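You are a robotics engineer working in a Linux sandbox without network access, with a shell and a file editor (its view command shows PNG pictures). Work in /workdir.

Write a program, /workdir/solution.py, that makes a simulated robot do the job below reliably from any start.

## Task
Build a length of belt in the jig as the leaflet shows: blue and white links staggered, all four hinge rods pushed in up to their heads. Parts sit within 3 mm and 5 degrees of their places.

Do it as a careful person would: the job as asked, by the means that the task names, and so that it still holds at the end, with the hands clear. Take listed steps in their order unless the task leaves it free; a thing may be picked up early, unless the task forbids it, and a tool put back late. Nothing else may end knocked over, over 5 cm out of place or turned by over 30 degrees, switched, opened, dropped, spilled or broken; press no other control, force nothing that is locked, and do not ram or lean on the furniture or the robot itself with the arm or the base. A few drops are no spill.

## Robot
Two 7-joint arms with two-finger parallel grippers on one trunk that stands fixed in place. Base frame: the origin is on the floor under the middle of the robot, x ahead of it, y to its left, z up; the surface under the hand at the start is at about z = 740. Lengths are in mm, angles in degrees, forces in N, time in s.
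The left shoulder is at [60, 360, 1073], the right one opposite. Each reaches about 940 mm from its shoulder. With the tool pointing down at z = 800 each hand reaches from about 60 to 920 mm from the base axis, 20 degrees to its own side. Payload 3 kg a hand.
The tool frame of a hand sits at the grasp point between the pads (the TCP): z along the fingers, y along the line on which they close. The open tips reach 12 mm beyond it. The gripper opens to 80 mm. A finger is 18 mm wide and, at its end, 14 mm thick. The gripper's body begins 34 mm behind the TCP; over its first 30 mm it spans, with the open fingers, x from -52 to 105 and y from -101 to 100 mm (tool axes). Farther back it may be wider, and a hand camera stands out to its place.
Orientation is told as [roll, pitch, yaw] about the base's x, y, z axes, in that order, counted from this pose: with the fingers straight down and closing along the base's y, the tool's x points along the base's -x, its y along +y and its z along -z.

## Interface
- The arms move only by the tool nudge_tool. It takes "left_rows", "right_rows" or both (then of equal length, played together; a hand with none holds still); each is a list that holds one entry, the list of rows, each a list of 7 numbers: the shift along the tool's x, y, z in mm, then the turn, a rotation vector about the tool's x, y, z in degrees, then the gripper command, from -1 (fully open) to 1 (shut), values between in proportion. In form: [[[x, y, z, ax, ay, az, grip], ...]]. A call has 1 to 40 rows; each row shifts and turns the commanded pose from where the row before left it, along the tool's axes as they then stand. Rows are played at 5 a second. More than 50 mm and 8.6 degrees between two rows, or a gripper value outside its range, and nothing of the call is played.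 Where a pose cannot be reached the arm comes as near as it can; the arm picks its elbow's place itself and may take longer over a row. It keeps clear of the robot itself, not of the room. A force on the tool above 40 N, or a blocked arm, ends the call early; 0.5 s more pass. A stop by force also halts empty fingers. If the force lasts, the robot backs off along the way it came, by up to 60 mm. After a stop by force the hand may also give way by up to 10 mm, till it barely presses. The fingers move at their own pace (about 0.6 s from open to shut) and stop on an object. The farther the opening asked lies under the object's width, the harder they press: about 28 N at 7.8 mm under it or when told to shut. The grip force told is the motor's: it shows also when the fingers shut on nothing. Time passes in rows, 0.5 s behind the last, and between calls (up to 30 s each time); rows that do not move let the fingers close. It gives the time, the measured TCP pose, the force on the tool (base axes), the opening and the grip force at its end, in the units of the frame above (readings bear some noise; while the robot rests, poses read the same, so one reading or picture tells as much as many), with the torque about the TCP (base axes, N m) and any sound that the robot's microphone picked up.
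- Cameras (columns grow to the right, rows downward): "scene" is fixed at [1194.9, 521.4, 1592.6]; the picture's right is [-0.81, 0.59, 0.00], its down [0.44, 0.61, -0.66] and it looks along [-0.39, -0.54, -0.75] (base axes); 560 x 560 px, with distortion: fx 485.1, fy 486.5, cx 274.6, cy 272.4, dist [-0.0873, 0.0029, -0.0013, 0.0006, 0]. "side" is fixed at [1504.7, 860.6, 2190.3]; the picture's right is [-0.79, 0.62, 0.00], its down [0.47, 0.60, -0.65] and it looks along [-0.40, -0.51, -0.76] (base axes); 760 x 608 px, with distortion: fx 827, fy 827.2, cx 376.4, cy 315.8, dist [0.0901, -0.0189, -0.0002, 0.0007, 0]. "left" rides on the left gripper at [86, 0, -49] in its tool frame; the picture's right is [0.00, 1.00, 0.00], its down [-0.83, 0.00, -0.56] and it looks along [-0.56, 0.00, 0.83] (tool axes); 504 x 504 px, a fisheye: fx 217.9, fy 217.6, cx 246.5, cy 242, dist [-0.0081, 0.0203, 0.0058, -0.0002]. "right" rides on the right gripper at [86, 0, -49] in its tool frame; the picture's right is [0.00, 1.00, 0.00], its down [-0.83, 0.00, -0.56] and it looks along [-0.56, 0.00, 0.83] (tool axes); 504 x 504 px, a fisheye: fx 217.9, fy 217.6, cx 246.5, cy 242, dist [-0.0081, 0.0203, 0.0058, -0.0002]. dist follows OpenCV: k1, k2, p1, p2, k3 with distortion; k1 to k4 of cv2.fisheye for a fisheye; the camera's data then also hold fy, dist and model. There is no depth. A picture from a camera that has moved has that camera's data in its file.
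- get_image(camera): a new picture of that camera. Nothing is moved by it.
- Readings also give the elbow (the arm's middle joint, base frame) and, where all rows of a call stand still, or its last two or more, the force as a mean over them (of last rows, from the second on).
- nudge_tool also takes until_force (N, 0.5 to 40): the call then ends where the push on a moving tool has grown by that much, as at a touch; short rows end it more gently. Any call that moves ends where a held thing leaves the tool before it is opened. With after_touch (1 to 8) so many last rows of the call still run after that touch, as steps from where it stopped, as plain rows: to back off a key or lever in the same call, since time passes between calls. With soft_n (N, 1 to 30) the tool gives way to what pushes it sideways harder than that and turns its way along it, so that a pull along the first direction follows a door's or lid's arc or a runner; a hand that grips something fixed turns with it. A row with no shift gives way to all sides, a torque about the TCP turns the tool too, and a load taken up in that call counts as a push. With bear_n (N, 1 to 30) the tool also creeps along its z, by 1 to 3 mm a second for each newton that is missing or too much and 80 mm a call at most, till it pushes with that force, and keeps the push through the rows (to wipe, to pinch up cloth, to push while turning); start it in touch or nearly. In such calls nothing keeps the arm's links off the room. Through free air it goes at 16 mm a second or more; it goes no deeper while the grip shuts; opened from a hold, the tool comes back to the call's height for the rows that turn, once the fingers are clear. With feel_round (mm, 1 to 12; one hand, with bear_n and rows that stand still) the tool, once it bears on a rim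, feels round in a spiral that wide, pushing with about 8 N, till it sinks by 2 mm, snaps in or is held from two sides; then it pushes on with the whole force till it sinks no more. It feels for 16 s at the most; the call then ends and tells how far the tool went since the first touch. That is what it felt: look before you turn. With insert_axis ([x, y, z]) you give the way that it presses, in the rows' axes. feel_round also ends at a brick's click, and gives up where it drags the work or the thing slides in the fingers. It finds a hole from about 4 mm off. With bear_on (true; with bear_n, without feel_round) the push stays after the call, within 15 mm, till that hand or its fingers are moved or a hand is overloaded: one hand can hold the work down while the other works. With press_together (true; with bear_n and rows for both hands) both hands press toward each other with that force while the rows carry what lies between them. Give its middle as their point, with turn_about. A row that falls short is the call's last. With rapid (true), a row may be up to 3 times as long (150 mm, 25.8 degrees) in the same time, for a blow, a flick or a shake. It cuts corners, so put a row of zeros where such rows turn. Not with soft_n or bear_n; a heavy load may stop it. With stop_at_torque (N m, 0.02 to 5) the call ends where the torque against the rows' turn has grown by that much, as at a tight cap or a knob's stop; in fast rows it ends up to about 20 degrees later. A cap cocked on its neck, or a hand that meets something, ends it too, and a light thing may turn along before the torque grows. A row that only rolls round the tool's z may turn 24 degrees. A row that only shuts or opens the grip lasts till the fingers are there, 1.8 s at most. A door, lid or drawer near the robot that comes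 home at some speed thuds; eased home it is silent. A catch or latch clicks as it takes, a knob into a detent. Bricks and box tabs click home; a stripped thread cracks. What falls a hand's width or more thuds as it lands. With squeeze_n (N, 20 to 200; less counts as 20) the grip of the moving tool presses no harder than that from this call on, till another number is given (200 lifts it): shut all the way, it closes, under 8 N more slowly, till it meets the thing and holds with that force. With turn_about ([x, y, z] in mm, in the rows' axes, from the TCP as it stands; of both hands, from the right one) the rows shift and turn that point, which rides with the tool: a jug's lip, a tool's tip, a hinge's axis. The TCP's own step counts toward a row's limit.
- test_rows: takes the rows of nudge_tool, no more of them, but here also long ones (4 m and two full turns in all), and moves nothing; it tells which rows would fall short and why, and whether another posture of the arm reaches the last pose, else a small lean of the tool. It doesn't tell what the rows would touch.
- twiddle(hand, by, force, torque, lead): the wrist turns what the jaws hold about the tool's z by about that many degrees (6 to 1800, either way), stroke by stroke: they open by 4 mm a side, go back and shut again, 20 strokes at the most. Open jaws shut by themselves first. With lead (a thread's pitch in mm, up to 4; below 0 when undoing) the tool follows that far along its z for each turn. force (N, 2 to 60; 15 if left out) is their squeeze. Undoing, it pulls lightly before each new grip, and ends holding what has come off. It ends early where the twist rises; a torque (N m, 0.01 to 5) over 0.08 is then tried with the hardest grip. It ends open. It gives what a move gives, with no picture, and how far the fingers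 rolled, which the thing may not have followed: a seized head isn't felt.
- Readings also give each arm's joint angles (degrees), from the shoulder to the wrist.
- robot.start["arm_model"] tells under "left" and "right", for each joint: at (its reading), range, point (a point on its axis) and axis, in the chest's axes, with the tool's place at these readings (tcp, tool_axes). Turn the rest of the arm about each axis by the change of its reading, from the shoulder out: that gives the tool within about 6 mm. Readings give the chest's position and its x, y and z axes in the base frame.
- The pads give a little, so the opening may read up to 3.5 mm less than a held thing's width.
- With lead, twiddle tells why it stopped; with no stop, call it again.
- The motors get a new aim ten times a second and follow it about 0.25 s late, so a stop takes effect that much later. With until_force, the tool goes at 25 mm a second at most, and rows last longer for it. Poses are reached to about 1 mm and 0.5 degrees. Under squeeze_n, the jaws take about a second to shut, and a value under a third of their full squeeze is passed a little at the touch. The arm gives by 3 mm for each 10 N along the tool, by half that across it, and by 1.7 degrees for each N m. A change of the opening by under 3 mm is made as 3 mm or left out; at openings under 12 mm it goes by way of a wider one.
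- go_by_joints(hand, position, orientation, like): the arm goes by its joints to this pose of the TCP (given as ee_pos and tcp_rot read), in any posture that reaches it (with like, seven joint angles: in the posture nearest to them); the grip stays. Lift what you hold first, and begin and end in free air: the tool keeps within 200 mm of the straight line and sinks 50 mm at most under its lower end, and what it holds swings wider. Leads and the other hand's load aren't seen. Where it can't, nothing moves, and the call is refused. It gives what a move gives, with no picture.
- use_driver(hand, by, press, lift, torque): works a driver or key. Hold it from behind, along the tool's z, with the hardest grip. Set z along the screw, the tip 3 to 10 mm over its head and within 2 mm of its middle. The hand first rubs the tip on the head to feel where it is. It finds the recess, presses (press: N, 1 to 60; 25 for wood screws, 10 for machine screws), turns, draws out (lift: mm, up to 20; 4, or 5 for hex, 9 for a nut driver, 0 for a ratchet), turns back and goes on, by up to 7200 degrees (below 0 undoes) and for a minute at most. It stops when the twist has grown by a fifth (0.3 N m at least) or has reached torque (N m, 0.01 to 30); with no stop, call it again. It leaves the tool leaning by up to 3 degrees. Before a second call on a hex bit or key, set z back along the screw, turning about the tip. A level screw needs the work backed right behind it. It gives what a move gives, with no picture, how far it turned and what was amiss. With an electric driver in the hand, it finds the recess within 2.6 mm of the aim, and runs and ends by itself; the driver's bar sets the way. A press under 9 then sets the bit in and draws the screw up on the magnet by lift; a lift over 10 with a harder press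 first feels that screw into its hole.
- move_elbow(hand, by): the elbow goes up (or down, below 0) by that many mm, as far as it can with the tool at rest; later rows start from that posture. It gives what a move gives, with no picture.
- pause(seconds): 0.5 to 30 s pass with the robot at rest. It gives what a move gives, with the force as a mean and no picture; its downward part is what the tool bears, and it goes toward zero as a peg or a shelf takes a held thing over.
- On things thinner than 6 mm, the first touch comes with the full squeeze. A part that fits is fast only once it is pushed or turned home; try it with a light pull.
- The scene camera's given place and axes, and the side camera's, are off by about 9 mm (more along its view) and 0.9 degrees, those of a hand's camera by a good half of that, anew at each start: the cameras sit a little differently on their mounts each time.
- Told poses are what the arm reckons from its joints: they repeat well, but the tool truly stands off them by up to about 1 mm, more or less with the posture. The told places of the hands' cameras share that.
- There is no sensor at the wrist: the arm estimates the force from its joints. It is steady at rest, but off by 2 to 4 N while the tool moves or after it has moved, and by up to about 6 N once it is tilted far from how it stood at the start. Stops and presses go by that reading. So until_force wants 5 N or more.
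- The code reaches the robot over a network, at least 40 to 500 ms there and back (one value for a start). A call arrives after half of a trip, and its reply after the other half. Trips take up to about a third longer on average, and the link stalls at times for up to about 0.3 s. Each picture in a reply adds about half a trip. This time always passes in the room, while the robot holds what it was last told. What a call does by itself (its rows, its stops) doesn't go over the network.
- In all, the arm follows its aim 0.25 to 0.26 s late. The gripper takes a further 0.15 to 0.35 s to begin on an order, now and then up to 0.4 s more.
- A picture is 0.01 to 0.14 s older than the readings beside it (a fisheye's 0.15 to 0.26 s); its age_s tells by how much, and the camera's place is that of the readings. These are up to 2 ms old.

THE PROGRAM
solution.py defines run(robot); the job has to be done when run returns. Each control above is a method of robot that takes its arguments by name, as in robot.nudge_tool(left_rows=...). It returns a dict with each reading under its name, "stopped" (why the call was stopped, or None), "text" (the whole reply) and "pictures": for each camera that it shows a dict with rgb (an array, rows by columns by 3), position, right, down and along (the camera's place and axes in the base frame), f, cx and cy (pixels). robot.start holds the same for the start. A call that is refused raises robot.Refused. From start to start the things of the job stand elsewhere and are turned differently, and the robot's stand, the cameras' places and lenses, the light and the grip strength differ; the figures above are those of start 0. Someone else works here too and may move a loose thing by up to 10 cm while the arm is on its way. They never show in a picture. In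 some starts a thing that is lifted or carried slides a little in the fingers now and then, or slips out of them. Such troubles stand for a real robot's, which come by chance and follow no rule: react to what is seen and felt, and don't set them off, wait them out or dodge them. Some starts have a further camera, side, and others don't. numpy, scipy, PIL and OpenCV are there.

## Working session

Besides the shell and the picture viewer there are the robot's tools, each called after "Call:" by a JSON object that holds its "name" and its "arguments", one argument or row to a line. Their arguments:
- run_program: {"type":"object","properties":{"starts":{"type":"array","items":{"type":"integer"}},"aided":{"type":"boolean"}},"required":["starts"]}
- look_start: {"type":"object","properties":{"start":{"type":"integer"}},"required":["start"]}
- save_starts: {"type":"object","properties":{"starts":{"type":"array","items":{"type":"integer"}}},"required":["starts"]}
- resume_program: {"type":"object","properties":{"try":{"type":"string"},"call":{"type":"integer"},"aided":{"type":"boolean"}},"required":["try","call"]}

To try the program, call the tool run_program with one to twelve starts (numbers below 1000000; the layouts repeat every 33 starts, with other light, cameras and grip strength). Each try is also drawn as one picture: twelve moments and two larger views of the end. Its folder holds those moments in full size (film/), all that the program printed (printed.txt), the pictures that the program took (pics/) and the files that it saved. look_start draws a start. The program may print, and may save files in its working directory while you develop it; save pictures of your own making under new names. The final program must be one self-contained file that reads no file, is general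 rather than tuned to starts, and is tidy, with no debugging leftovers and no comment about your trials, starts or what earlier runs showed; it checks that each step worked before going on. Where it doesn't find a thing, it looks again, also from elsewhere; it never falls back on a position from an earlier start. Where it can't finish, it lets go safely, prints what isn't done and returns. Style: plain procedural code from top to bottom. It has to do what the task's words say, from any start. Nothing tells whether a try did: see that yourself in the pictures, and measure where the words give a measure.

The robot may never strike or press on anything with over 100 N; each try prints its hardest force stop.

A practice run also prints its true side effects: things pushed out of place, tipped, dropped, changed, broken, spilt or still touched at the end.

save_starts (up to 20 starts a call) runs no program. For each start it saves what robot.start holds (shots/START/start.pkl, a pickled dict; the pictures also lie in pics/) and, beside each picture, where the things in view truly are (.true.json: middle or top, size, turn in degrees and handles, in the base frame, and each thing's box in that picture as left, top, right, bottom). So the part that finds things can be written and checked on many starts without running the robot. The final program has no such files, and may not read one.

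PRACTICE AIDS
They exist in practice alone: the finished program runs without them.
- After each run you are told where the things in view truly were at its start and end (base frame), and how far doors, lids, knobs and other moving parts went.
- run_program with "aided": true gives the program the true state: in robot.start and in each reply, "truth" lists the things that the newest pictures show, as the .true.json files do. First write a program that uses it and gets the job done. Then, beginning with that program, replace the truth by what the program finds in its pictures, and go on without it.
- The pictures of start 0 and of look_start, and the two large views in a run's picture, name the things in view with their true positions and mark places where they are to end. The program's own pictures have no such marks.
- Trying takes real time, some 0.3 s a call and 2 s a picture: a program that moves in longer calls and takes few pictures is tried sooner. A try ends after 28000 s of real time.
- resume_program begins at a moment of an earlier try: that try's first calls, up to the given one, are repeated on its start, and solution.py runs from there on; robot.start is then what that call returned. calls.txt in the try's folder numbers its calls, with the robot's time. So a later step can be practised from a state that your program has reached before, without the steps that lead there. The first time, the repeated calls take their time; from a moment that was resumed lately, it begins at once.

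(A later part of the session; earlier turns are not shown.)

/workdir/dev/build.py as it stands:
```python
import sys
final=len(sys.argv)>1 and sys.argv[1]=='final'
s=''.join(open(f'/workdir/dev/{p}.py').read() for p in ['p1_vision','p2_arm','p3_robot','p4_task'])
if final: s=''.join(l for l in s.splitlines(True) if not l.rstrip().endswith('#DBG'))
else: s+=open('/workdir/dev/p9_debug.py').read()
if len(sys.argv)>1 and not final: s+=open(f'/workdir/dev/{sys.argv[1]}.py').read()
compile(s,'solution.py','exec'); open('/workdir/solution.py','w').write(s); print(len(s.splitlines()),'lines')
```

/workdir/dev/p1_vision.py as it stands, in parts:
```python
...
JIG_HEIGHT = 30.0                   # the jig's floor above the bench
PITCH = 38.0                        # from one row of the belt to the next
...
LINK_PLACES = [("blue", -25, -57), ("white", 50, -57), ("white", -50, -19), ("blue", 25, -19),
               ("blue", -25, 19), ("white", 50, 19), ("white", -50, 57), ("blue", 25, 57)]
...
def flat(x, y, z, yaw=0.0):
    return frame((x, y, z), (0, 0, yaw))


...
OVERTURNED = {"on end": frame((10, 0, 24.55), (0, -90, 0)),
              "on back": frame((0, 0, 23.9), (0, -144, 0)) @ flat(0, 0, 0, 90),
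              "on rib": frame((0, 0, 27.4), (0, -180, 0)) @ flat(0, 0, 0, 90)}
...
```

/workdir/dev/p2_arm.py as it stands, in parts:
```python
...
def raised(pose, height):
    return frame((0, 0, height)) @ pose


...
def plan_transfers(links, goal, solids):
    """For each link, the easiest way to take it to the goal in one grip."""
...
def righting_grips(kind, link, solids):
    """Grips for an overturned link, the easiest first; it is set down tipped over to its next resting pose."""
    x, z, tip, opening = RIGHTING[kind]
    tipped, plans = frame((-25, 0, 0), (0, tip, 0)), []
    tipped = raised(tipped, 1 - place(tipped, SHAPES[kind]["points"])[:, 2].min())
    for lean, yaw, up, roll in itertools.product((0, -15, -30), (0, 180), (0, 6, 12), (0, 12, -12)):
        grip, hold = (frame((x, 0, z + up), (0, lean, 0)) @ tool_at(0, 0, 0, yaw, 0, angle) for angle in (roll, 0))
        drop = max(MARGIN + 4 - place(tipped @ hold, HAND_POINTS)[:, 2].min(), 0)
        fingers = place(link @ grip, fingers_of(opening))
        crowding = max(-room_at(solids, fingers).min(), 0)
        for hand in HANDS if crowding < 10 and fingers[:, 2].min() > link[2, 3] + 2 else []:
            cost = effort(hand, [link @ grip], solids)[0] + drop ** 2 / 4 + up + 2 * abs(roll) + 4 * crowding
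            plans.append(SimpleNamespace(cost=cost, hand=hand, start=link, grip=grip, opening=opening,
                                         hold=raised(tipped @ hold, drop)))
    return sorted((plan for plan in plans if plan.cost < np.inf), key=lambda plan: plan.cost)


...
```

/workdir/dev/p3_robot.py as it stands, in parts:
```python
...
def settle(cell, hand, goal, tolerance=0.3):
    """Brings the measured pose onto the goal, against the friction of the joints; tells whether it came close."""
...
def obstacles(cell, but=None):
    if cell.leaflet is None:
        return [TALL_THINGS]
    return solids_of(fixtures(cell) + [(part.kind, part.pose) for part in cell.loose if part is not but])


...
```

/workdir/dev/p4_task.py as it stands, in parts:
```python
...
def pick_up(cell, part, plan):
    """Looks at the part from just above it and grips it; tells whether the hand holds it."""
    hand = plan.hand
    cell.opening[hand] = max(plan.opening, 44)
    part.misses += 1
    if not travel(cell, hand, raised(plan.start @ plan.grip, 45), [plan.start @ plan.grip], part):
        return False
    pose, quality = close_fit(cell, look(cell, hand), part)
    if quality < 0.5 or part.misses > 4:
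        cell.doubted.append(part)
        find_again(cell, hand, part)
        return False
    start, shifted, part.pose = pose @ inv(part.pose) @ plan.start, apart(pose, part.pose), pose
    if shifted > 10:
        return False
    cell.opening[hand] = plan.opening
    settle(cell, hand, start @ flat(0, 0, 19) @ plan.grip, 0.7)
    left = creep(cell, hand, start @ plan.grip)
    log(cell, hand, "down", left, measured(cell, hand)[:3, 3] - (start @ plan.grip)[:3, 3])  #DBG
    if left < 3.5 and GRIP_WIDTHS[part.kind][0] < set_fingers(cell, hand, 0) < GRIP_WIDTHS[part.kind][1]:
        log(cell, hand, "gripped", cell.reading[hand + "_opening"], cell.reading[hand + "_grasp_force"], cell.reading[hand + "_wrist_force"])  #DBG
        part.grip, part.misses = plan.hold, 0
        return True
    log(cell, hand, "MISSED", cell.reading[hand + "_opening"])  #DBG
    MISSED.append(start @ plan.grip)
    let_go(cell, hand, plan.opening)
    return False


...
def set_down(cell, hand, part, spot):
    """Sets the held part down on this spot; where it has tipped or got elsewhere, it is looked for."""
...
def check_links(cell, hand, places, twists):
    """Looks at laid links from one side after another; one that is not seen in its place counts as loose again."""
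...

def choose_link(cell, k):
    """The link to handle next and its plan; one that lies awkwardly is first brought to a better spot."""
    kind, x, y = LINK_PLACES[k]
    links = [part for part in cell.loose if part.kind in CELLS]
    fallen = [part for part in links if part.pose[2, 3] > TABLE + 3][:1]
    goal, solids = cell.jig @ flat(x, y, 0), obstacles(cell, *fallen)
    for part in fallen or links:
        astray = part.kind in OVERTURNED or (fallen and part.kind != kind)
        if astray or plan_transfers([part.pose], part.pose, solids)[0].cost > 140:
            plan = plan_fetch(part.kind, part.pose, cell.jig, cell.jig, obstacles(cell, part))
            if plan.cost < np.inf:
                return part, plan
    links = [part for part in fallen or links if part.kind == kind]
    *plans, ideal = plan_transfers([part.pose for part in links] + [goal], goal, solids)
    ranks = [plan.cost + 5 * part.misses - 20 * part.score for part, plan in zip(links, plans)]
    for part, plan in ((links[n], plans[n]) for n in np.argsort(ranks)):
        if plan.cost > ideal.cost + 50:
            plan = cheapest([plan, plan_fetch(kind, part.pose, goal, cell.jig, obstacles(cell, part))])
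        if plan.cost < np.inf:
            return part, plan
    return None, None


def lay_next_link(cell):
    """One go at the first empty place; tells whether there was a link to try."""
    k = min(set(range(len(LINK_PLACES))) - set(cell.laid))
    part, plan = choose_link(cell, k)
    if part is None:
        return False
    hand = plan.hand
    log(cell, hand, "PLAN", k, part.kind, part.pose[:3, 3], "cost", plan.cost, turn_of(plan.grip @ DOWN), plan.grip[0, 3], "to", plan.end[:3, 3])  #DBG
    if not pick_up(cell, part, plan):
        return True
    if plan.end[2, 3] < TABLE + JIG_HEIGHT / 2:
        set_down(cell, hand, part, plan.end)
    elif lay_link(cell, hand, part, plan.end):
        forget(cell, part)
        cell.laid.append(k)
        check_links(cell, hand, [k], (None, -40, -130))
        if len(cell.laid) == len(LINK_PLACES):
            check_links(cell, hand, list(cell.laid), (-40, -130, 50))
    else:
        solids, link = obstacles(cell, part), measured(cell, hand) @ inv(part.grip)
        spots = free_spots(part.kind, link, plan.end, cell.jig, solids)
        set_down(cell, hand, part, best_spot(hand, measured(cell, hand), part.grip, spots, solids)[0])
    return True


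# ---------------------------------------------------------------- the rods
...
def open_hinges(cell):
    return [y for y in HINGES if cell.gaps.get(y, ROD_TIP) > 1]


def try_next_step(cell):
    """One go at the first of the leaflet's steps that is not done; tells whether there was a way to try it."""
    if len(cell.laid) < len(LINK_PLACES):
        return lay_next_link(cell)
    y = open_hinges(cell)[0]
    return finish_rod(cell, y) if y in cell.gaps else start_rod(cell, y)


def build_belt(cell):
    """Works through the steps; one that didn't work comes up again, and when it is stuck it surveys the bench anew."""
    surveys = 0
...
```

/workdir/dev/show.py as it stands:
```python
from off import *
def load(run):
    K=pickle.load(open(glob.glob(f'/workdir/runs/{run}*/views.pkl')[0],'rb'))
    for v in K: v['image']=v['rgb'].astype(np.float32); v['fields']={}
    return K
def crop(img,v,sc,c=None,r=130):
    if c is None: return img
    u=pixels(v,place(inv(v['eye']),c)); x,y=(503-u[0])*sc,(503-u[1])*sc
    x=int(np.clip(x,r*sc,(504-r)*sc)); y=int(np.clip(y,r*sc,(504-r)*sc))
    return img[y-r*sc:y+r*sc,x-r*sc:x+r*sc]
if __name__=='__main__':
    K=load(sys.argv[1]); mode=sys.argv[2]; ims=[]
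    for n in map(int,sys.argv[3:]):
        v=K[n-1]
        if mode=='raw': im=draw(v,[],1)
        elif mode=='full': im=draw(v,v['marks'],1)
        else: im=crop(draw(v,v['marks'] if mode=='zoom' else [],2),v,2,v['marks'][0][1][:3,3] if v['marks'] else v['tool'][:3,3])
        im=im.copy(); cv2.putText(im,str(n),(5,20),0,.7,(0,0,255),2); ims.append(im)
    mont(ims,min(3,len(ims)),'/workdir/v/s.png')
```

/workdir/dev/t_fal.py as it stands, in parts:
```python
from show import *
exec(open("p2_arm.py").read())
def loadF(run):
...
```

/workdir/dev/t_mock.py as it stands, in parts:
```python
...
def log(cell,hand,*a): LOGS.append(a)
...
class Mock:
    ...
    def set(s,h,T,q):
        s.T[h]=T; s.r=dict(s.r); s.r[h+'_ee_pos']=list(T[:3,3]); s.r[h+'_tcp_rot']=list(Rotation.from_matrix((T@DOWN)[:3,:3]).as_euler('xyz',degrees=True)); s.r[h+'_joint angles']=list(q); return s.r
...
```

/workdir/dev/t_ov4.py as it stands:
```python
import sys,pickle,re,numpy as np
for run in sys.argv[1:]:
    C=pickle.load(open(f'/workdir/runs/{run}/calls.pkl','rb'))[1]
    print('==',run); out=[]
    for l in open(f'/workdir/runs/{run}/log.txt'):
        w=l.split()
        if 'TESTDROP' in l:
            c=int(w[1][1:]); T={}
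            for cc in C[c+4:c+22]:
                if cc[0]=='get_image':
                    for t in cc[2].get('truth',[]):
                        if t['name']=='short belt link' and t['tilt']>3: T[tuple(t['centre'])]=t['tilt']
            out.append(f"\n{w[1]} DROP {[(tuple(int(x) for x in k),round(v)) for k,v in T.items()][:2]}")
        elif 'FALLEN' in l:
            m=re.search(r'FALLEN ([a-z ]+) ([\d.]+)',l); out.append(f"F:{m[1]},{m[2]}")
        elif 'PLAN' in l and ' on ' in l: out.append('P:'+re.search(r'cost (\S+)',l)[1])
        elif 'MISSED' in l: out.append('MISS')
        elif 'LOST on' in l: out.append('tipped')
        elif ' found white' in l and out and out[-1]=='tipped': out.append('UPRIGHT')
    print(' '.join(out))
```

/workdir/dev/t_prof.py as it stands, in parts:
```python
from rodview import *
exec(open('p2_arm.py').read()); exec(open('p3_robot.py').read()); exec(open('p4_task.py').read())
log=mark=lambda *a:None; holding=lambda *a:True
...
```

Call:
{"name": "run_program", "arguments": {
  "starts": [133,138],
  "aided": true
}}

```text
start 133: the program ran to its end; ended at 2437 s after 1625 calls; force stops 0; side effects: none; picture: runs/021_start133/film.png
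truly, at the start (base frame, mm): long belt link middle [691.0, 233.0, 754.0], turned -169.0 degrees; short belt link middle [425.0, 306.0, 754.0], turned 48.0 degrees; long belt link middle [434.0, 214.0, 754.0], turned -177.0 degrees; short belt link middle [730.0, 359.0, 754.0], turned 62.0 degrees; long belt link middle [586.0, 366.0, 754.0], turned 173.0 degrees; short belt link middle [809.0, 52.0, 754.0], turned -87.0 degrees; long belt link middle [337.0, -236.0, 754.0], turned -138.0 degrees; short belt link middle [435.0, -107.0, 754.0], turned -105.0 degrees; hinge rod middle [678.0, -298.0, 759.0], turned -82.0 degrees; hinge rod middle [712.0, -293.0, 759.0], turned -82.0 degrees; hinge rod middle [746.0, -288.0, 759.0], turned -82.0 degrees; hinge rod middle [779.0, -283.0, 759.0], turned -82.0 degrees; rod rest middle [728.0, -284.0, 750.0], turned -82.0 degrees; belt leaflet middle [954.0, -95.0, 873.0], turned -91.0 degrees
truly, at the end (base frame, mm): long belt link middle [470.0, -82.0, 754.0], turned 94.0 degrees; short belt link middle [621.0, 81.0, 784.0], turned 90.0 degrees; long belt link middle [557.0, 198.0, 754.0], turned -90.0 degrees; short belt link middle [503.0, 48.0, 755.0], turned 24.0 degrees; long belt link middle [639.0, 5.0, 784.0], turned 130.0 degrees; short belt link middle [783.0, 167.0, 754.0], turned -45.0 degrees; long belt link middle [337.0, -236.0, 754.0], turned -138.0 degrees; short belt link middle [586.0, -13.0, 784.0], turned -91.0 degrees; hinge rod middle [678.0, -298.0, 759.0], turned -82.0 degrees; hinge rod middle [712.0, -293.0, 759.0], turned -82.0 degrees; hinge rod middle [746.0, -288.0, 759.0], turned -82.0 degrees; hinge rod middle [779.0, -283.0, 759.0], turned -82.0 degrees
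Not done: the blue link of row 2 is not in its place.
Not done: the blue link of row 3 is not in its place.
Not done: the white link of row 3 is not in its place.
Not done: the white link of row 4 is not in its place.
Not done: the blue link of row 4 is not in its place.
Not done: the rod behind row 1 is not pushed home.
Not done: the rod behind row 2 is not pushed home.
Not done: the rod behind row 3 is not pushed home.
Not done: the rod behind row 4 is not pushed home.
real time 2875 cpu 596

start 138: the program ran to its end; ended at 2159 s after 986 calls; force stops 3, the hardest at 49 N; side effects: none; picture: runs/021_start138/film.png
truly, at the start (base frame, mm): long belt link middle [637.0, 211.0, 754.0], turned -88.0 degrees; short belt link middle [601.0, 419.0, 754.0], turned -45.0 degrees; long belt link middle [429.0, 139.0, 754.0], turned -101.0 degrees; short belt link middle [760.0, 368.0, 754.0], turned 43.0 degrees; long belt link middle [640.0, 315.0, 754.0], turned 13.0 degrees; short belt link middle [513.0, 361.0, 754.0], turned 65.0 degrees; long belt link middle [513.0, -94.0, 754.0], turned 116.0 degrees; short belt link middle [643.0, -119.0, 754.0], turned -59.0 degrees; hinge rod middle [615.0, -310.0, 759.0], turned -85.0 degrees; hinge rod middle [649.0, -307.0, 759.0], turned -85.0 degrees; hinge rod middle [683.0, -304.0, 759.0], turned -85.0 degrees; hinge rod middle [717.0, -301.0, 759.0], turned -85.0 degrees; rod rest middle [665.0, -299.0, 750.0], turned -85.0 degrees; belt leaflet middle [899.0, -96.0, 873.0], turned -89.0 degrees
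truly, at the end (base frame, mm): long belt link middle [639.0, 214.0, 754.0], turned -84.0 degrees; short belt link middle [609.0, 159.0, 753.0], turned 119.0 degrees; long belt link middle [621.0, 5.0, 784.0], turned -90.0 degrees; short belt link middle [621.0, 80.0, 784.0], turned -90.0 degrees; long belt link middle [658.0, 54.0, 784.0], turned -90.0 degrees; short belt link middle [513.0, 361.0, 754.0], turned 65.0 degrees; long belt link middle [583.0, 56.0, 784.0], turned -90.0 degrees; short belt link middle [583.0, -19.0, 784.0], turned 90.0 degrees; hinge rod middle [615.0, -310.0, 759.0], turned -85.0 degrees; hinge rod middle [649.0, -307.0, 759.0], turned -85.0 degrees; hinge rod middle [683.0, -304.0, 759.0], turned -85.0 degrees; hinge rod middle [717.0, -301.0, 759.0], turned -85.0 degrees; rod rest middle [665.0, -299.0, 750.0], turned -85.0 degrees
Not done: the white link of row 3 is not in its place.
Not done: the white link of row 4 is not in its place.
Not done: the blue link of row 4 is not in its place.
Not done: the rod behind row 1 is not pushed home.
Not done: the rod behind row 2 is not pushed home.
Not done: the rod behind row 3 is not pushed home.
Not done: the rod behind row 4 is not pushed home.
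real time 2437 cpu 787
```

```bash
cd /workdir/dev && python3 t_ov4.py 021_start133 021_start138 | cut -c1-330; grep -n "STOP" ../runs/021_start138/log.txt | grep -v "touch\|grown" | cut -c1-200 | head; echo; grep -E "PLAN|TESTDROP|FALLEN|LOST|set down|MISSED|lowered|SEAT" ../runs/021_start133/log.txt | sed -n 18,62p | cut -c1-135
```

```text
== 021_start133

c108 DROP [] 
c134 DROP [((732, 196, 761), 18)] F:white,0.62 
c201 DROP [((426, 13, 753), 144)] F:on back,0.76 P:27.02 tipped UPRIGHT 
c250 DROP [((440, 20, 753), 144)] F:on back,0.72 P:31.54 tipped UPRIGHT F:blue,0.66
== 021_start138

c95 DROP [] 
c122 DROP [] 
c177 DROP [] 
c197 DROP [] 
c318 DROP [((609, 159, 753), 144)] F:on back,0.80 P:72.38 MISS P:86.78 MISS P:95.27 MISS P:99.45 MISS P:106.27 F:on back,0.80 P:104.99 MISS P:123.28 MISS P:125.63 MISS P:126.93 MISS P:142.92 F:on back,0.85 P:143.58 MISS P:153.35 MISS P:159.03 MISS P:161.83 MISS P:161.99 F:on back,0.83 P:166.04 MISS P:177.07 MISS P:190.23 MISS P:
287:601s c347 #43 l STOP stopped in row 3 (left hand): the force on the tool changed by as much [606.5 156.3 790.2] [606.1 156.8 772.0] [-1.1, 2.4, 0.2]
295:617s c355 #44 l STOP stopped in row 5 (left hand): the force on the tool changed by as much [608.2 158.5 778.5] [607.6 158.0 766.7] [-0.9, 2.1, 1.1]
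304:638s c364 #45 l STOP stopped in row 8 (left hand): the force on the tool changed by as much [608.4 158.9 777.8] [607.7 158.2 772.7] [-0.6, 1.5, 1.4]
313:660s c375 #46 l STOP stopped in row 5 (left hand): the force on the tool changed by as much [608.0 157.8 780.7] [607.5 158.2 766.7] [-0.8, 0.9, -1.4]
340:750s c407 #51 r STOP stopped in row 3 (right hand): the force on the tool changed by as muc [607.1 157.6 791.2] [607.1 157.6 772.0] [-1.3, -0.5, 0.9]
352:780s c422 #52 l STOP stopped in row 7 (left hand): the force on the tool changed by as much [608.0 158.0 779.0] [607.4 157.8 772.7] [-1.2, 1.7, 2.2]
360:796s c430 #53 l STOP stopped in row 4 (left hand): the force on the tool changed by as much [607.0 157.3 789.8] [606.9 157.3 772.7] [-1.9, 2.6, 2.1]
369:816s c439 #54 l STOP stopped in row 4 (left hand): the force on the tool changed by as much [606.7 158.0 779.0] [607.1 158.1 766.7] [-1.2, 2.9, 1.1]
396:905s c471 #59 r STOP stopped in row 6 (right hand): the force on the tool changed by as muc [607.3 157.9 782.2] [607.2 157.8 772.0] [-0.7, 0.9, 0.2]
408:933s c484 #60 l STOP stopped in row 4 (left hand): the force on the tool changed by as much [607.4 156.9 781.0] [606.6 157.1 766.0] [-1.2, 2.0, 0.5]

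335s c204 #27 l LOST white [536.3 -13.5 831.1] [43.6 -103.8 61.1]
360s c219 #30 l FALLEN on back 0.76 [421.4 6.4 740.0] -127.99 0.00
360s c219 #30 l PLAN 2 on back [421.4 6.4 740.0] cost 27.02 [0.0 -15.0 0.0] -6.00 to [444.1 2.3 740.0]
413s c234 #31 l LOST on back [444.4 2.1 739.3] [28.2 -195.8 -30.7]
421s c240 #32 l PLAN 2 white [436.8 -6.0 740.0] cost 12.82 [0.0 0.0 0.0] 0.00 to [621.3 80.0 770.0]
437s c250 #33 l TESTDROP white [21.1 -98.1 36.0]
442s c253 #33 l LOST white [541.8 8.4 830.3] [21.7 -98.4 60.3]
465s c268 #36 l FALLEN on back 0.72 [433.6 25.9 740.0] 140.67 0.00
465s c268 #36 r PLAN 2 on back [433.6 25.9 740.0] cost 31.54 [0.0 -15.0 0.0] -6.00 to [472.2 30.3 740.0]
523s c287 #37 r LOST on back [472.3 30.1 739.0] [0.2 -167.9 -31.0]
531s c293 #38 l PLAN 2 white [465.2 37.5 740.0] cost 13.09 [0.0 0.0 0.0] 0.00 to [621.3 80.0 770.0]
556s c308 #39 l LOST white [504.8 46.6 791.0] [-16.4 -135.5 21.0]
566s c314 #40 r PLAN 2 white [424.7 306.6 740.0] cost 16.59 [0.0 0.0 0.0] 0.00 to [621.3 80.0 770.0]
606s c342 #43 r lowered [0.3 -0.1 1.0] [0.2, 1.0, 2.9]
610s c345 #44 r SEAT 2 [0.0 0.1 0.5] [0.0 -0.3 -0.2] 0.82
610s c345 #44 l PLAN 3 blue [691.0 233.7 740.0] cost 14.49 [0.0 0.0 0.0] 0.00 to [621.1 5.0 770.0]
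650s c374 #47 l set down blue [527.9 -137.9 740.1] [168.0 -112.0 -29.9]
653s c376 #47 r PLAN 3 blue [527.9 -137.8 740.0] cost 13.08 [0.0 0.0 0.0] 0.00 to [621.1 5.0 770.0]
691s c404 #50 r set down blue [528.1 -137.5 740.1] [167.6 -111.8 -29.9]
695s c406 #50 r PLAN 3 blue [527.9 -137.8 740.0] cost 13.08 [0.0 0.0 0.0] 0.00 to [621.1 5.0 770.0]
724s c429 #53 r set down blue [612.1 -137.9 740.7] [167.9 -27.7 -29.3]
727s c431 #53 r PLAN 3 blue [611.9 -138.0 740.0] cost 13.63 [0.0 0.0 0.0] 0.00 to [621.1 5.0 770.0]
755s c454 #56 r set down blue [527.6 -137.3 740.3] [167.5 -112.3 -29.7]
759s c456 #56 r PLAN 3 blue [527.9 -137.8 740.0] cost 13.08 [0.0 0.0 0.0] 0.00 to [621.1 5.0 770.0]
788s c479 #59 r set down blue [527.8 -137.5 740.0] [167.7 -112.1 -30.0]
792s c481 #59 r PLAN 3 blue [527.9 -137.8 740.0] cost 13.08 [0.0 0.0 0.0] 0.00 to [621.1 5.0 770.0]
820s c503 #62 r set down blue [471.9 -81.4 740.3] [111.7 -168.0 -29.7]
823s c505 #62 l PLAN 3 blue [472.0 -81.7 740.0] cost 13.79 [0.0 0.0 0.0] 0.00 to [621.1 5.0 770.0]
844s c519 #63 l LOST blue [471.9 -80.9 773.3] [111.1 -168.1 3.3]
853s c525 #64 r PLAN 3 blue [434.6 214.4 740.0] cost 15.25 [0.0 0.0 0.0] 0.00 to [621.1 5.0 770.0]
893s c553 #67 r set down blue [583.9 -193.8 740.1] [223.8 -55.8 -29.9]
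897s c555 #67 r PLAN 3 blue [583.8 -193.9 740.0] cost 12.85 [0.0 0.0 0.0] 0.00 to [621.1 5.0 770.0]
926s c577 #70 r set down blue [584.1 -137.5 740.2] [167.6 -55.8 -29.8]
930s c579 #70 r PLAN 3 blue [583.9 -137.9 740.0] cost 13.19 [0.0 0.0 0.0] 0.00 to [621.1 5.0 770.0]
956s c600 #73 r set down blue [557.0 198.6 740.1] [-168.4 -83.5 -29.9]
960s c602 #73 l PLAN 3 blue [556.5 198.1 740.0] cost 12.92 [0.0 0.0 0.0] 0.00 to [621.1 5.0 770.0]
998s c628 #76 l set down blue [583.9 -138.2 740.0] [168.2 -55.9 -30.0]
1002s c630 #76 r PLAN 3 blue [583.9 -137.9 740.0] cost 13.19 [0.0 0.0 0.0] 0.00 to [621.1 5.0 770.0]
1037s c656 #79 r set down blue [584.0 -138.0 740.2] [168.0 -55.9 -29.8]
1041s c658 #79 r PLAN 3 blue [583.9 -137.9 740.0] cost 13.19 [0.0 0.0 0.0] 0.00 to [621.1 5.0 770.0]
1056s c669 #80 r LOST blue [620.9 0.9 812.4] [29.1 -19.3 42.4]
1078s c684 #83 r FALLEN blue 0.66 [619.5 -20.6 789.0] 94.08 17.14
1078s c684 #83 r PLAN 3 blue [619.5 -20.6 789.0] cost 14.27 [0.0 0.0 0.0] 0.00 to [621.1 5.0 770.0]
1137s c706 #86 r set down blue [556.5 198.7 740.0] [-168.6 -84.0 -30.0]
1141s c708 #86 l PLAN 3 blue [556.5 198.1 740.0] cost 12.92 [0.0 0.0 0.0] 0.00 to [621.1 5.0 770.0]
```

```bash
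cd /workdir/dev && awk '$2=="c345"{f=1} f&&n<26{print;n++}' ../runs/021_start133/log.txt | grep -v stride | cut -c1-170; grep -E "SEAT" ../runs/021_start133/log.txt | cut -c1-100; python3 show.py 021_start133 full 44 46 49; grep "STOP" ../runs/021_start138/log.txt | grep -v "changed by as muc" | cut -c1-220
```

```text
610s c345 #44 r   jig [-0.2 -0.0 0.1] [-0.0 0.1 -0.0] 0.77
610s c345 #44 r SEAT 2 [0.0 0.1 0.5] [0.0 -0.3 -0.2] 0.82
610s c345 #44 l PLAN 3 blue [691.0 233.7 740.0] cost 14.49 [0.0 0.0 0.0] 0.00 to [621.1 5.0 770.0]
610s c345 #44 r travel [430.0 -500.0 1070.0] 15.00 rows 29 top 1070.00 swing 0 lift 0 berth 16
618s c349 #44 l travel [691.0 233.7 813.3] 11.02 rows 20 top 1070.00 swing 0 lift 0 berth 16
624s c354 #45 l close blue [690.6 234.8 740.0] 12.29 moved 1.27 0.78 aslant [0.1 -0.0 -0.2] [-0.2 -0.1 -0.0] 0.78
625s c355 #45 l settled 0 [-0.2 -0.2 0.5] [0.1 -0.1 0.0] aim [0.0 0.0 -0.0]
628s c356 #45 l down 0.66 [-0.4 -0.3 0.4]
630s c357 #45 l gripped 5.10 40.20 [1.0, -1.2, 1.6]
630s c357 #45 l travel [621.1 5.0 834.3] -90.11 rows 14 top 836.38 swing 0 lift 0 berth 16
636s c362 #46 l in hand blue [0.1 0.3 -0.2] [-0.2 0.5 -0.2] 0.73 0.73
636s c362 #46 l   jig [0.1 0.2 0.1] [0.0 -0.0 0.1] 0.89
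638s c364 #46 l STOP stopped in row 5 (left hand): the force on the tool changed by as much [621.5 4.7 826.7] [620.9 5.2 816.6] [1.1, 0.2, 1.0]
638s c364 #46 l travel [527.5 -137.5 804.5] -89.84 rows 9 top 834.50 swing 0 lift 0 berth 16
644s c370 #47 l in hand blue [0.4 -0.1 -0.1] [0.1 -0.4 0.0] 0.74 0.74
648s c373 #47 l settled 2 [0.3 0.0 -0.5] [0.1 0.1 -0.4] aim [-0.1 0.3 -0.1]
650s c374 #47 l set down blue [527.9 -137.9 740.1] [168.0 -112.0 -29.9]
151s c98 #16 l SEAT 0 [0.1 -0.1 0.0] [-0.5 0.1 0.1] 0.87
312s c189 #26 l SEAT 1 [-0.5 0.3 0.5] [-0.5 0.2 -0.6] 0.80
610s c345 #44 r SEAT 2 [0.0 0.1 0.5] [0.0 -0.3 -0.2] 0.82
1110s c563 #69 r STOP stopped in row 2 (right hand): the force on the tool passed its limit  [608.0 158.8 789.6] [607.8 156.6 767.6] [-1.7, 3.2, 0.6]
1436s c700 #85 r STOP stopped in row 2 (right hand): the force on the tool passed its limit  [608.5 157.0 790.6] [606.5 160.4 771.5] [-2.0, -2.1, 1.5]
1902s c888 #109 r STOP stopped in row 3 (right hand): the force on the tool passed its limit  [606.9 157.9 791.1] [607.4 157.9 785.0] [-0.9, -0.3, 0.0]
```

View /workdir/v/s.png

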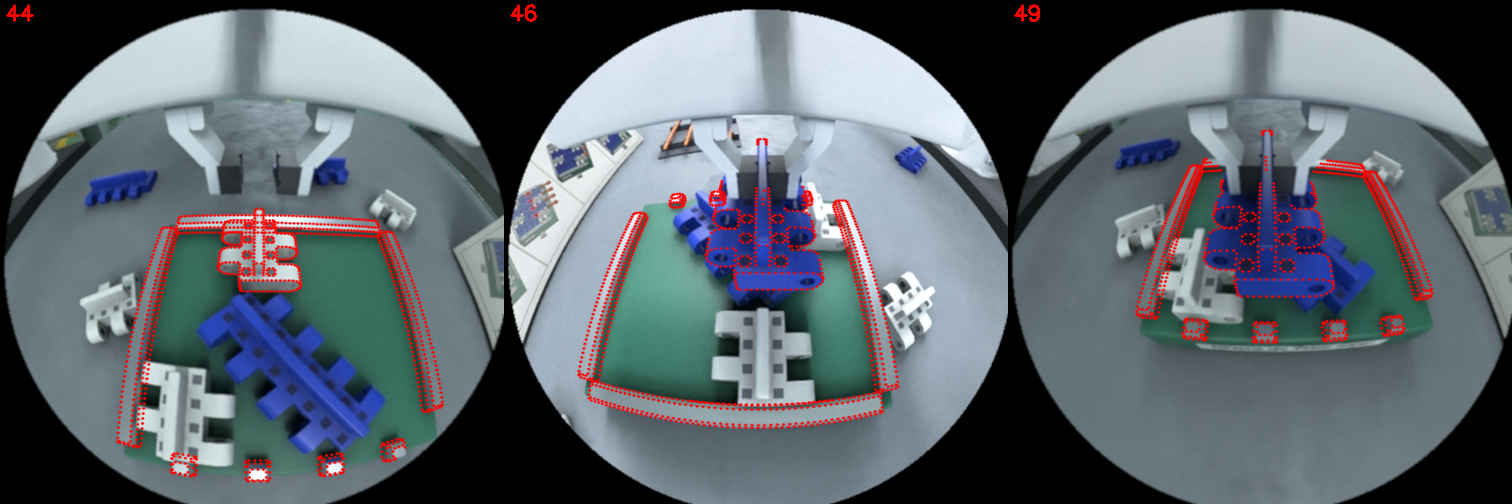

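```bash
cd /workdir/dev && python3 - <<'E'
import pickle,numpy as np
C=pickle.load(open('/workdir/runs/021_start133/calls.pkl','rb'))[1]; last=None
for i,c in enumerate(C[:350]):
    if c[0]=='get_image':
        T=[(t['name'][:1],tuple(int(x) for x in t['centre']),round(t['yaw'])) for t in c[2].get('truth',[]) if 'link' in t['name'] and 775<t['centre'][2]<790]
        if T!=last: print(i+1,round(c[2]['clock']),T); last=T
E
awk '$2=="c293"{f=1} f&&n<18{print;n++}' ../runs/021_start133/log.txt | cut -c1-190
```

```text
531s c293 #38  found white [465.2 37.5 740.0] 42.26 0.66
531s c293 #38 l PLAN 2 white [465.2 37.5 740.0] cost 13.09 [0.0 0.0 0.0] 0.00 to [621.3 80.0 770.0]
531s c293 #38 r travel [430.0 -500.0 1070.0] 15.00 rows 23 top 1070.00 swing 0 lift 0 berth 16
536s c295 #38 r   stride 0 16 22 [0.4 0.9 0.3] [-0.3 0.1 0.4 -0.2 0.2 0.1 0.1] 
538s c296 #38 r   stride 16 22 22 [0.1 -0.2 0.2] [-0.1 0.0 0.0 -0.1 0.1 0.0 0.0] 
539s c297 #38 l travel [465.2 37.5 813.3] 42.26 rows 24 top 1070.00 swing 0 lift 0 berth 16
543s c299 #38 l   stride 0 16 23 [0.0 -0.3 0.5] [-5.9 -0.1 5.8 0.1 0.1 0.0 -0.2] 
544s c300 #38 l   stride 16 23 23 [-0.1 -0.3 -0.1] [0.5 -0.0 -0.4 -0.1 -0.1 0.1 0.1] 
546s c302 #39 l close white [465.1 37.8 740.0] 42.35 moved 0.30 0.86 aslant [-0.7 -0.0 0.8] [-0.0 0.4 -0.0] 0.84
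547s c303 #39 l settled 0 [0.2 -0.3 -0.3] [0.1 -0.1 -0.3] aim [0.0 -0.0 0.0]
549s c304 #39 l down 0.35 [-0.0 0.2 0.3]
551s c305 #39 l gripped 5.10 39.50 [0.9, -0.3, 1.5]
551s c305 #39 l travel [621.3 80.0 834.3] -90.11 rows 18 top 835.18 swing 0 lift 0 berth 16
554s call 307 NOTE stopped (left hand): the held thing left the tool; the commanded pose is now the measured one
554s c307 #39 l   stride 0 7 17 [-23.9 -8.4 -11.8] [1.8 -0.3 0.3 3.0 -0.3 -2.7 23.0] STOP stopped (left hand): the held thing left the tool; the commanded pose 
556s c308 #39 l LOST white [504.8 46.6 791.0] [-16.4 -135.5 21.0]
561s c310 #39 l FIND AGAIN white [504.8 46.6 791.0]
561s c310 #39 l travel [495.2 82.8 896.0] -75.17 rows 12 top 896.00 swing 0 lift 0 berth 16Traceback (most recent call last):
  File "<stdin>", line 6, in <module>
KeyError: 'clock'
```

```bash
cd /workdir/dev && cat > t_tr.py <<'E'
import pickle,numpy as np,sys
C=pickle.load(open(f'/workdir/runs/{sys.argv[1]}/calls.pkl','rb'))[1]; last=None
for i,c in enumerate(C[:int(sys.argv[2])]):
    if c[0]=='get_image':
        T=[(t['name'][:1],tuple(int(x) for x in t['centre']),round(t['yaw'])) for t in c[2].get('truth',[]) if 'link' in t['name'] and 775<t['centre'][2]<790]
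        if T!=last: print(i+1,T); last=T
E
python3 t_tr.py 021_start133 350; grep -E "NOTE|STOP" ../runs/021_start133/log.txt | head -12 | cut -c1-170
```

```text
7 []
64 [('s', (773, 177, 789), -45)]
72 []
98 [('l', (583, 55, 784), 90)]
117 [('l', (650, 51, 784), 88)]
170 [('l', (639, 4, 784), 130)]
189 [('l', (639, 4, 784), 130), ('s', (583, -20, 784), -90)]
345 [('s', (621, 81, 784), 90), ('l', (639, 4, 784), 130), ('s', (583, -20, 784), -90)]
554s call 307 NOTE stopped (left hand): the held thing left the tool; the commanded pose is now the measured one
554s c307 #39 l   stride 0 7 17 [-23.9 -8.4 -11.8] [1.8 -0.3 0.3 3.0 -0.3 -2.7 23.0] STOP stopped (left hand): the held thing left the tool; the commanded pose 
638s c364 #46 l STOP stopped in row 5 (left hand): the force on the tool changed by as much [621.5 4.7 826.7] [620.9 5.2 816.6] [1.1, 0.2, 1.0]
681s c396 #49 r STOP stopped in row 5 (right hand): the force on the tool changed by as muc [621.9 5.7 826.3] [621.2 5.2 816.3] [1.1, 1.7, 1.2]
713s c421 #52 r STOP stopped in row 5 (right hand): the force on the tool changed by as muc [622.3 5.9 826.4] [621.1 5.3 816.5] [0.9, 1.4, 1.6]
745s c446 #55 r STOP stopped in row 5 (right hand): the force on the tool changed by as muc [621.8 5.5 826.4] [621.2 5.5 816.4] [0.4, 0.8, 0.9]
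777s c471 #58 r STOP stopped in row 5 (right hand): the force on the tool changed by as muc [621.8 5.6 826.4] [621.3 5.4 816.9] [0.0, 1.5, 0.7]
810s c496 #61 r STOP stopped in row 5 (right hand): the force on the tool changed by as muc [622.3 6.2 826.2] [621.3 5.4 816.4] [0.8, 1.8, 0.2]
843s call 518 NOTE stopped in row 3 (left hand): the held thing left the tool; the commanded pose is now the measured one
843s c518 #63 l STOP stopped in row 3 (left hand): the held thing left the tool; the comman [471.9 -80.9 801.9] [471.9 -81.5 801.3] [1.2, -0.4, 0.7]
883s c545 #66 r STOP stopped in row 5 (right hand): the force on the tool changed by as muc [622.3 5.4 825.9] [621.1 5.1 816.1] [1.7, 1.0, 1.0]
916s c570 #69 r STOP stopped in row 5 (right hand): the force on the tool changed by as muc [622.3 6.1 826.1] [621.2 4.7 816.2] [-0.3, 1.6, 0.5]
```

```bash
cd /workdir/dev && python3 - <<'E'
import pickle,numpy as np
C=pickle.load(open('/workdir/runs/021_start133/calls.pkl','rb'))[1]
for i in list(range(97,122))+list(range(128,171)):
    c=C[i]
    if c[0]=='get_image':
        print(i+1,'img',[(t['name'][:1],tuple(int(x) for x in t['centre']),round(t['yaw'])) for t in c[2].get('truth',[]) if 'long' in t['name'] and 775<t['centre'][2]<790]); continue
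    for h in ('left','right'):
        p=np.array(c[2][h+'_ee_pos'])
        if p[2]<900 and np.hypot(p[0]-630,p[1]-30)<190: print(i+1,c[0][:5],h[0],p.round(),c[2][h+'_opening'])
E
```

```text
98 img [('l', (583, 55, 784), 90)]
99 nudge l [583.  55. 844.] 44.2
102 img [('l', (583, 55, 784), 90)]
107 go_by l [543.  13. 840.] 5.1
108 nudge l [542.  12. 834.] 5.1
109 nudge l [542.  12. 834.] 30.1
110 nudge l [542.  12. 859.] 30.1
111 nudge l [542.  12. 859.] 0.0
112 nudge l [542.  12. 859.] 22.1
115 go_by l [533.  49. 896.] 80.0
116 nudge l [533.  49. 896.] 80.0
117 img [('l', (650, 51, 784), 88)]
118 nudge l [533.  49. 896.] 80.0
131 go_by r [512.  62. 827.] 5.1
132 go_by r [530.  68. 831.] 5.1
133 go_by r [682. 124. 834.] 5.1
134 nudge r [682. 124. 834.] 5.1
135 nudge r [682. 124. 834.] 30.1
136 nudge r [682. 124. 859.] 30.1
137 nudge r [682. 124. 859.] 0.0
138 nudge r [682. 124. 859.] 22.1
141 go_by r [675.  87. 896.] 79.7
142 nudge r [675.  87. 896.] 79.7
143 img [('l', (650, 51, 784), 88)]
144 nudge r [675.  87. 896.] 79.7
147 img [('l', (650, 51, 784), 88)]
149 go_by r [659. 129. 898.] 79.7
150 go_by r [646. 131. 896.] 79.7
151 nudge r [646. 131. 896.] 79.7
152 img [('l', (650, 51, 784), 88)]
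153 nudge r [646. 131. 896.] 79.7
161 img [('l', (650, 51, 784), 88)]
162 nudge l [735. 186. 793.] 24.0
166 go_by l [671. 103. 822.] 5.1
167 go_by l [620.  33. 839.] 5.1
168 go_by l [584. -20. 836.] 5.1
169 nudge l [583. -20. 835.] 5.1
170 img [('l', (639, 4, 784), 130)]
171 nudge l [584. -20. 834.] 5.1
```

```bash
cd /workdir/dev && python3 - <<'E'
def rep(a,b,n=1):
    global s
    assert s.count(a)==n,(a,s.count(a)); s=s.replace(a,b)
s=open('p2_arm.py').read()
rep('''                                         hold=raised(tipped @ hold, drop)))
    return sorted((plan for plan in plans if plan.cost < np.inf), key=lambda plan: plan.cost)''','''                                         hold=raised(tipped @ hold, drop)))
    return sorted((plan for plan in plans if plan.cost < 90), key=lambda plan: plan.cost)''')
open('p2_arm.py','w').write(s)
s=open('p4_task.py').read()
rep("settle(cell, hand, start @ flat(0, 0, 19) @ plan.grip, 0.7)","settle(cell, hand, start @ flat(0, 0, 35 if part.kind in OVERTURNED else 19) @ plan.grip, 0.7)")
rep('''def choose_link(cell, k):''','''def check_belt(cell):
    """Looks whether the laid links that no rod holds yet are still in their places."""
    free = [k for k in cell.laid if all(abs(LINK_PLACES[k][2] - y) > PITCH for y in cell.gaps)]
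    check_links(cell, cell.last_hand, free, (-40, -130, 50))


def choose_link(cell, k):''')
rep('''    hand = plan.hand
    log(cell, hand, "PLAN", k''','''    hand = cell.last_hand = plan.hand
    log(cell, hand, "PLAN", k''')
rep('''        if len(cell.laid) == len(LINK_PLACES):
            check_links(cell, hand, list(cell.laid), (-40, -130, 50))
''','')
rep('''part.grip, spots, solids)[0])
    return True
''','''part.grip, spots, solids)[0])
        check_belt(cell)
    return True
''')
rep('''    if len(cell.laid) < len(LINK_PLACES):
        return lay_next_link(cell)
    y = open_hinges(cell)[0]
    return finish_rod''','''    y = open_hinges(cell)[0]
    if len(cell.laid) == len(LINK_PLACES) and y not in cell.gaps:
        check_belt(cell)
    if len(cell.laid) < len(LINK_PLACES):
        return lay_next_link(cell)
    return finish_rod''')
open('p4_task.py','w').write(s)
E
cat > h_move.py <<'E'


# test hook: puts laid links elsewhere behind the program's back
DONE = set()
real_step = try_next_step


def displace(cell, k, spot):
    kind, x, y = LINK_PLACES[k]
    cell.laid.remove(k)
    part = SimpleNamespace(kind=kind, pose=cell.jig @ flat(x, y, 0), score=1, misses=0)
    plan = plan_transfers([part.pose], spot, obstacles(cell))[0]
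    if plan.cost < np.inf and pick_up(cell, part, plan):
        set_down(cell, plan.hand, part, plan.end)
    log(cell, "", "TESTMOVE", k, plan.cost)
    cell.laid.append(k)


def try_next_step(cell):
    if len(cell.laid) == 3 and 0 not in DONE:
        DONE.add(0)
        displace(cell, 0, cell.jig @ flat(20, 25, 0, 30))
    if len(cell.laid) == 8 and cell.gaps.get(-38, 9) < 1 and 1 not in DONE:
        DONE.add(1)
        displace(cell, 6, cell.jig @ flat(-150, 20, -JIG_HEIGHT, 25))
    return real_step(cell)
E
python3 build.py h_move; grep -n "check_links\|check_belt" t_mock.py
```

```text
1759 lines
```

Call:
{"name": "run_program", "arguments": {
  "starts": [133,138,157],
  "aided": true
}}

```text
start 133: the program ran to its end; ended at 958 s after 679 calls; force stops 0; side effects: none; picture: runs/022_start133/film.png
truly, at the start (base frame, mm): long belt link middle [691.0, 233.0, 754.0], turned -169.0 degrees; short belt link middle [425.0, 306.0, 754.0], turned 48.0 degrees; long belt link middle [434.0, 214.0, 754.0], turned -177.0 degrees; short belt link middle [730.0, 359.0, 754.0], turned 62.0 degrees; long belt link middle [586.0, 366.0, 754.0], turned 173.0 degrees; short belt link middle [809.0, 52.0, 754.0], turned -87.0 degrees; long belt link middle [337.0, -236.0, 754.0], turned -138.0 degrees; short belt link middle [435.0, -107.0, 754.0], turned -105.0 degrees; hinge rod middle [678.0, -298.0, 759.0], turned -82.0 degrees; hinge rod middle [712.0, -293.0, 759.0], turned -82.0 degrees; hinge rod middle [746.0, -288.0, 759.0], turned -82.0 degrees; hinge rod middle [779.0, -283.0, 759.0], turned -82.0 degrees; rod rest middle [728.0, -284.0, 750.0], turned -82.0 degrees; belt leaflet middle [954.0, -95.0, 873.0], turned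 -91.0 degrees
truly, at the end (base frame, mm): long belt link middle [621.0, 6.0, 784.0], turned 90.0 degrees; short belt link middle [659.0, -19.0, 784.0], turned 90.0 degrees; long belt link middle [660.0, 56.0, 784.0], turned -90.0 degrees; short belt link middle [621.0, 81.0, 784.0], turned -90.0 degrees; long belt link middle [583.0, 56.0, 784.0], turned 90.0 degrees; short belt link middle [697.0, 81.0, 784.0], turned -90.0 degrees; long belt link middle [697.0, 6.0, 784.0], turned -90.0 degrees; short belt link middle [583.0, -19.0, 784.0], turned -89.0 degrees; hinge rod middle [602.0, 23.0, 776.0], turned -90.0 degrees; hinge rod middle [640.0, 23.0, 776.0], turned -90.0 degrees; hinge rod middle [678.0, 23.0, 776.0], turned -90.0 degrees; hinge rod middle [716.0, 23.0, 776.0], turned -90.0 degrees
real time 1064 cpu 80

start 138: the program ran to its end; ended at 1094 s after 702 calls; force stops 0; side effects: none; picture: runs/022_start138/film.png
truly, at the start (base frame, mm): long belt link middle [637.0, 211.0, 754.0], turned -88.0 degrees; short belt link middle [601.0, 419.0, 754.0], turned -45.0 degrees; long belt link middle [429.0, 139.0, 754.0], turned -101.0 degrees; short belt link middle [760.0, 368.0, 754.0], turned 43.0 degrees; long belt link middle [640.0, 315.0, 754.0], turned 13.0 degrees; short belt link middle [513.0, 361.0, 754.0], turned 65.0 degrees; long belt link middle [513.0, -94.0, 754.0], turned 116.0 degrees; short belt link middle [643.0, -119.0, 754.0], turned -59.0 degrees; hinge rod middle [615.0, -310.0, 759.0], turned -85.0 degrees; hinge rod middle [649.0, -307.0, 759.0], turned -85.0 degrees; hinge rod middle [683.0, -304.0, 759.0], turned -85.0 degrees; hinge rod middle [717.0, -301.0, 759.0], turned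 -85.0 degrees; rod rest middle [665.0, -299.0, 750.0], turned -85.0 degrees; belt leaflet middle [899.0, -96.0, 873.0], turned -89.0 degrees
truly, at the end (base frame, mm): long belt link middle [696.0, 6.0, 784.0], turned -89.0 degrees; short belt link middle [621.0, 81.0, 784.0], turned -90.0 degrees; long belt link middle [620.0, 6.0, 784.0], turned -90.0 degrees; short belt link middle [658.0, -19.0, 784.0], turned -90.0 degrees; long belt link middle [658.0, 56.0, 784.0], turned -90.0 degrees; short belt link middle [697.0, 81.0, 784.0], turned -90.0 degrees; long belt link middle [583.0, 56.0, 784.0], turned -90.0 degrees; short belt link middle [582.0, -19.0, 784.0], turned -90.0 degrees; hinge rod middle [601.0, 23.0, 776.0], turned -90.0 degrees; hinge rod middle [639.0, 23.0, 776.0], turned -90.0 degrees; hinge rod middle [677.0, 22.0, 776.0], turned -90.0 degrees; hinge rod middle [716.0, 23.0, 776.0], turned -89.0 degrees; rod rest middle [665.0, -299.0, 750.0], turned -85.0 degrees
real time 1260 cpu 69

start 157: the program ran to its end; ended at 1002 s after 683 calls; force stops 0; side effects: none; picture: runs/022_start157/film.png
truly, at the start (base frame, mm): long belt link middle [643.0, -141.0, 754.0], turned -168.0 degrees; short belt link middle [600.0, -277.0, 754.0], turned 134.0 degrees; long belt link middle [738.0, -366.0, 754.0], turned 22.0 degrees; short belt link middle [814.0, -156.0, 754.0], turned -11.0 degrees; long belt link middle [532.0, -120.0, 754.0], turned 87.0 degrees; short belt link middle [725.0, -233.0, 754.0], turned 55.0 degrees; long belt link middle [641.0, 462.0, 754.0], turned 173.0 degrees; short belt link middle [854.0, 124.0, 754.0], turned 71.0 degrees; hinge rod middle [850.0, 300.0, 759.0],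 turned 107.0 degrees; hinge rod middle [817.0, 290.0, 759.0], turned 107.0 degrees; hinge rod middle [785.0, 280.0, 759.0], turned 107.0 degrees; hinge rod middle [752.0, 270.0, 759.0], turned 107.0 degrees; belt leaflet middle [373.0, -23.0, 873.0], turned 85.0 degrees
truly, at the end (base frame, mm): long belt link middle [680.0, 44.0, 784.0], turned -90.0 degrees; short belt link middle [717.0, 69.0, 784.0], turned 90.0 degrees; long belt link middle [603.0, 44.0, 784.0], turned 91.0 degrees; short belt link middle [604.0, -31.0, 784.0], turned 90.0 degrees; long belt link middle [718.0, -6.0, 784.0], turned -90.0 degrees; short belt link middle [680.0, -31.0, 784.0], turned 90.0 degrees; long belt link middle [642.0, -6.0, 784.0], turned 90.0 degrees; short belt link middle [642.0, 69.0, 784.0], turned 91.0 degrees; hinge rod middle [584.0, 27.0, 776.0], turned 91.0 degrees; hinge rod middle [622.0, 28.0, 776.0], turned 91.0 degrees; hinge rod middle [661.0, 27.0, 776.0], turned 90.0 degrees; hinge rod middle [699.0, 27.0, 776.0], turned 90.0 degrees
real time 1112 cpu 69
```

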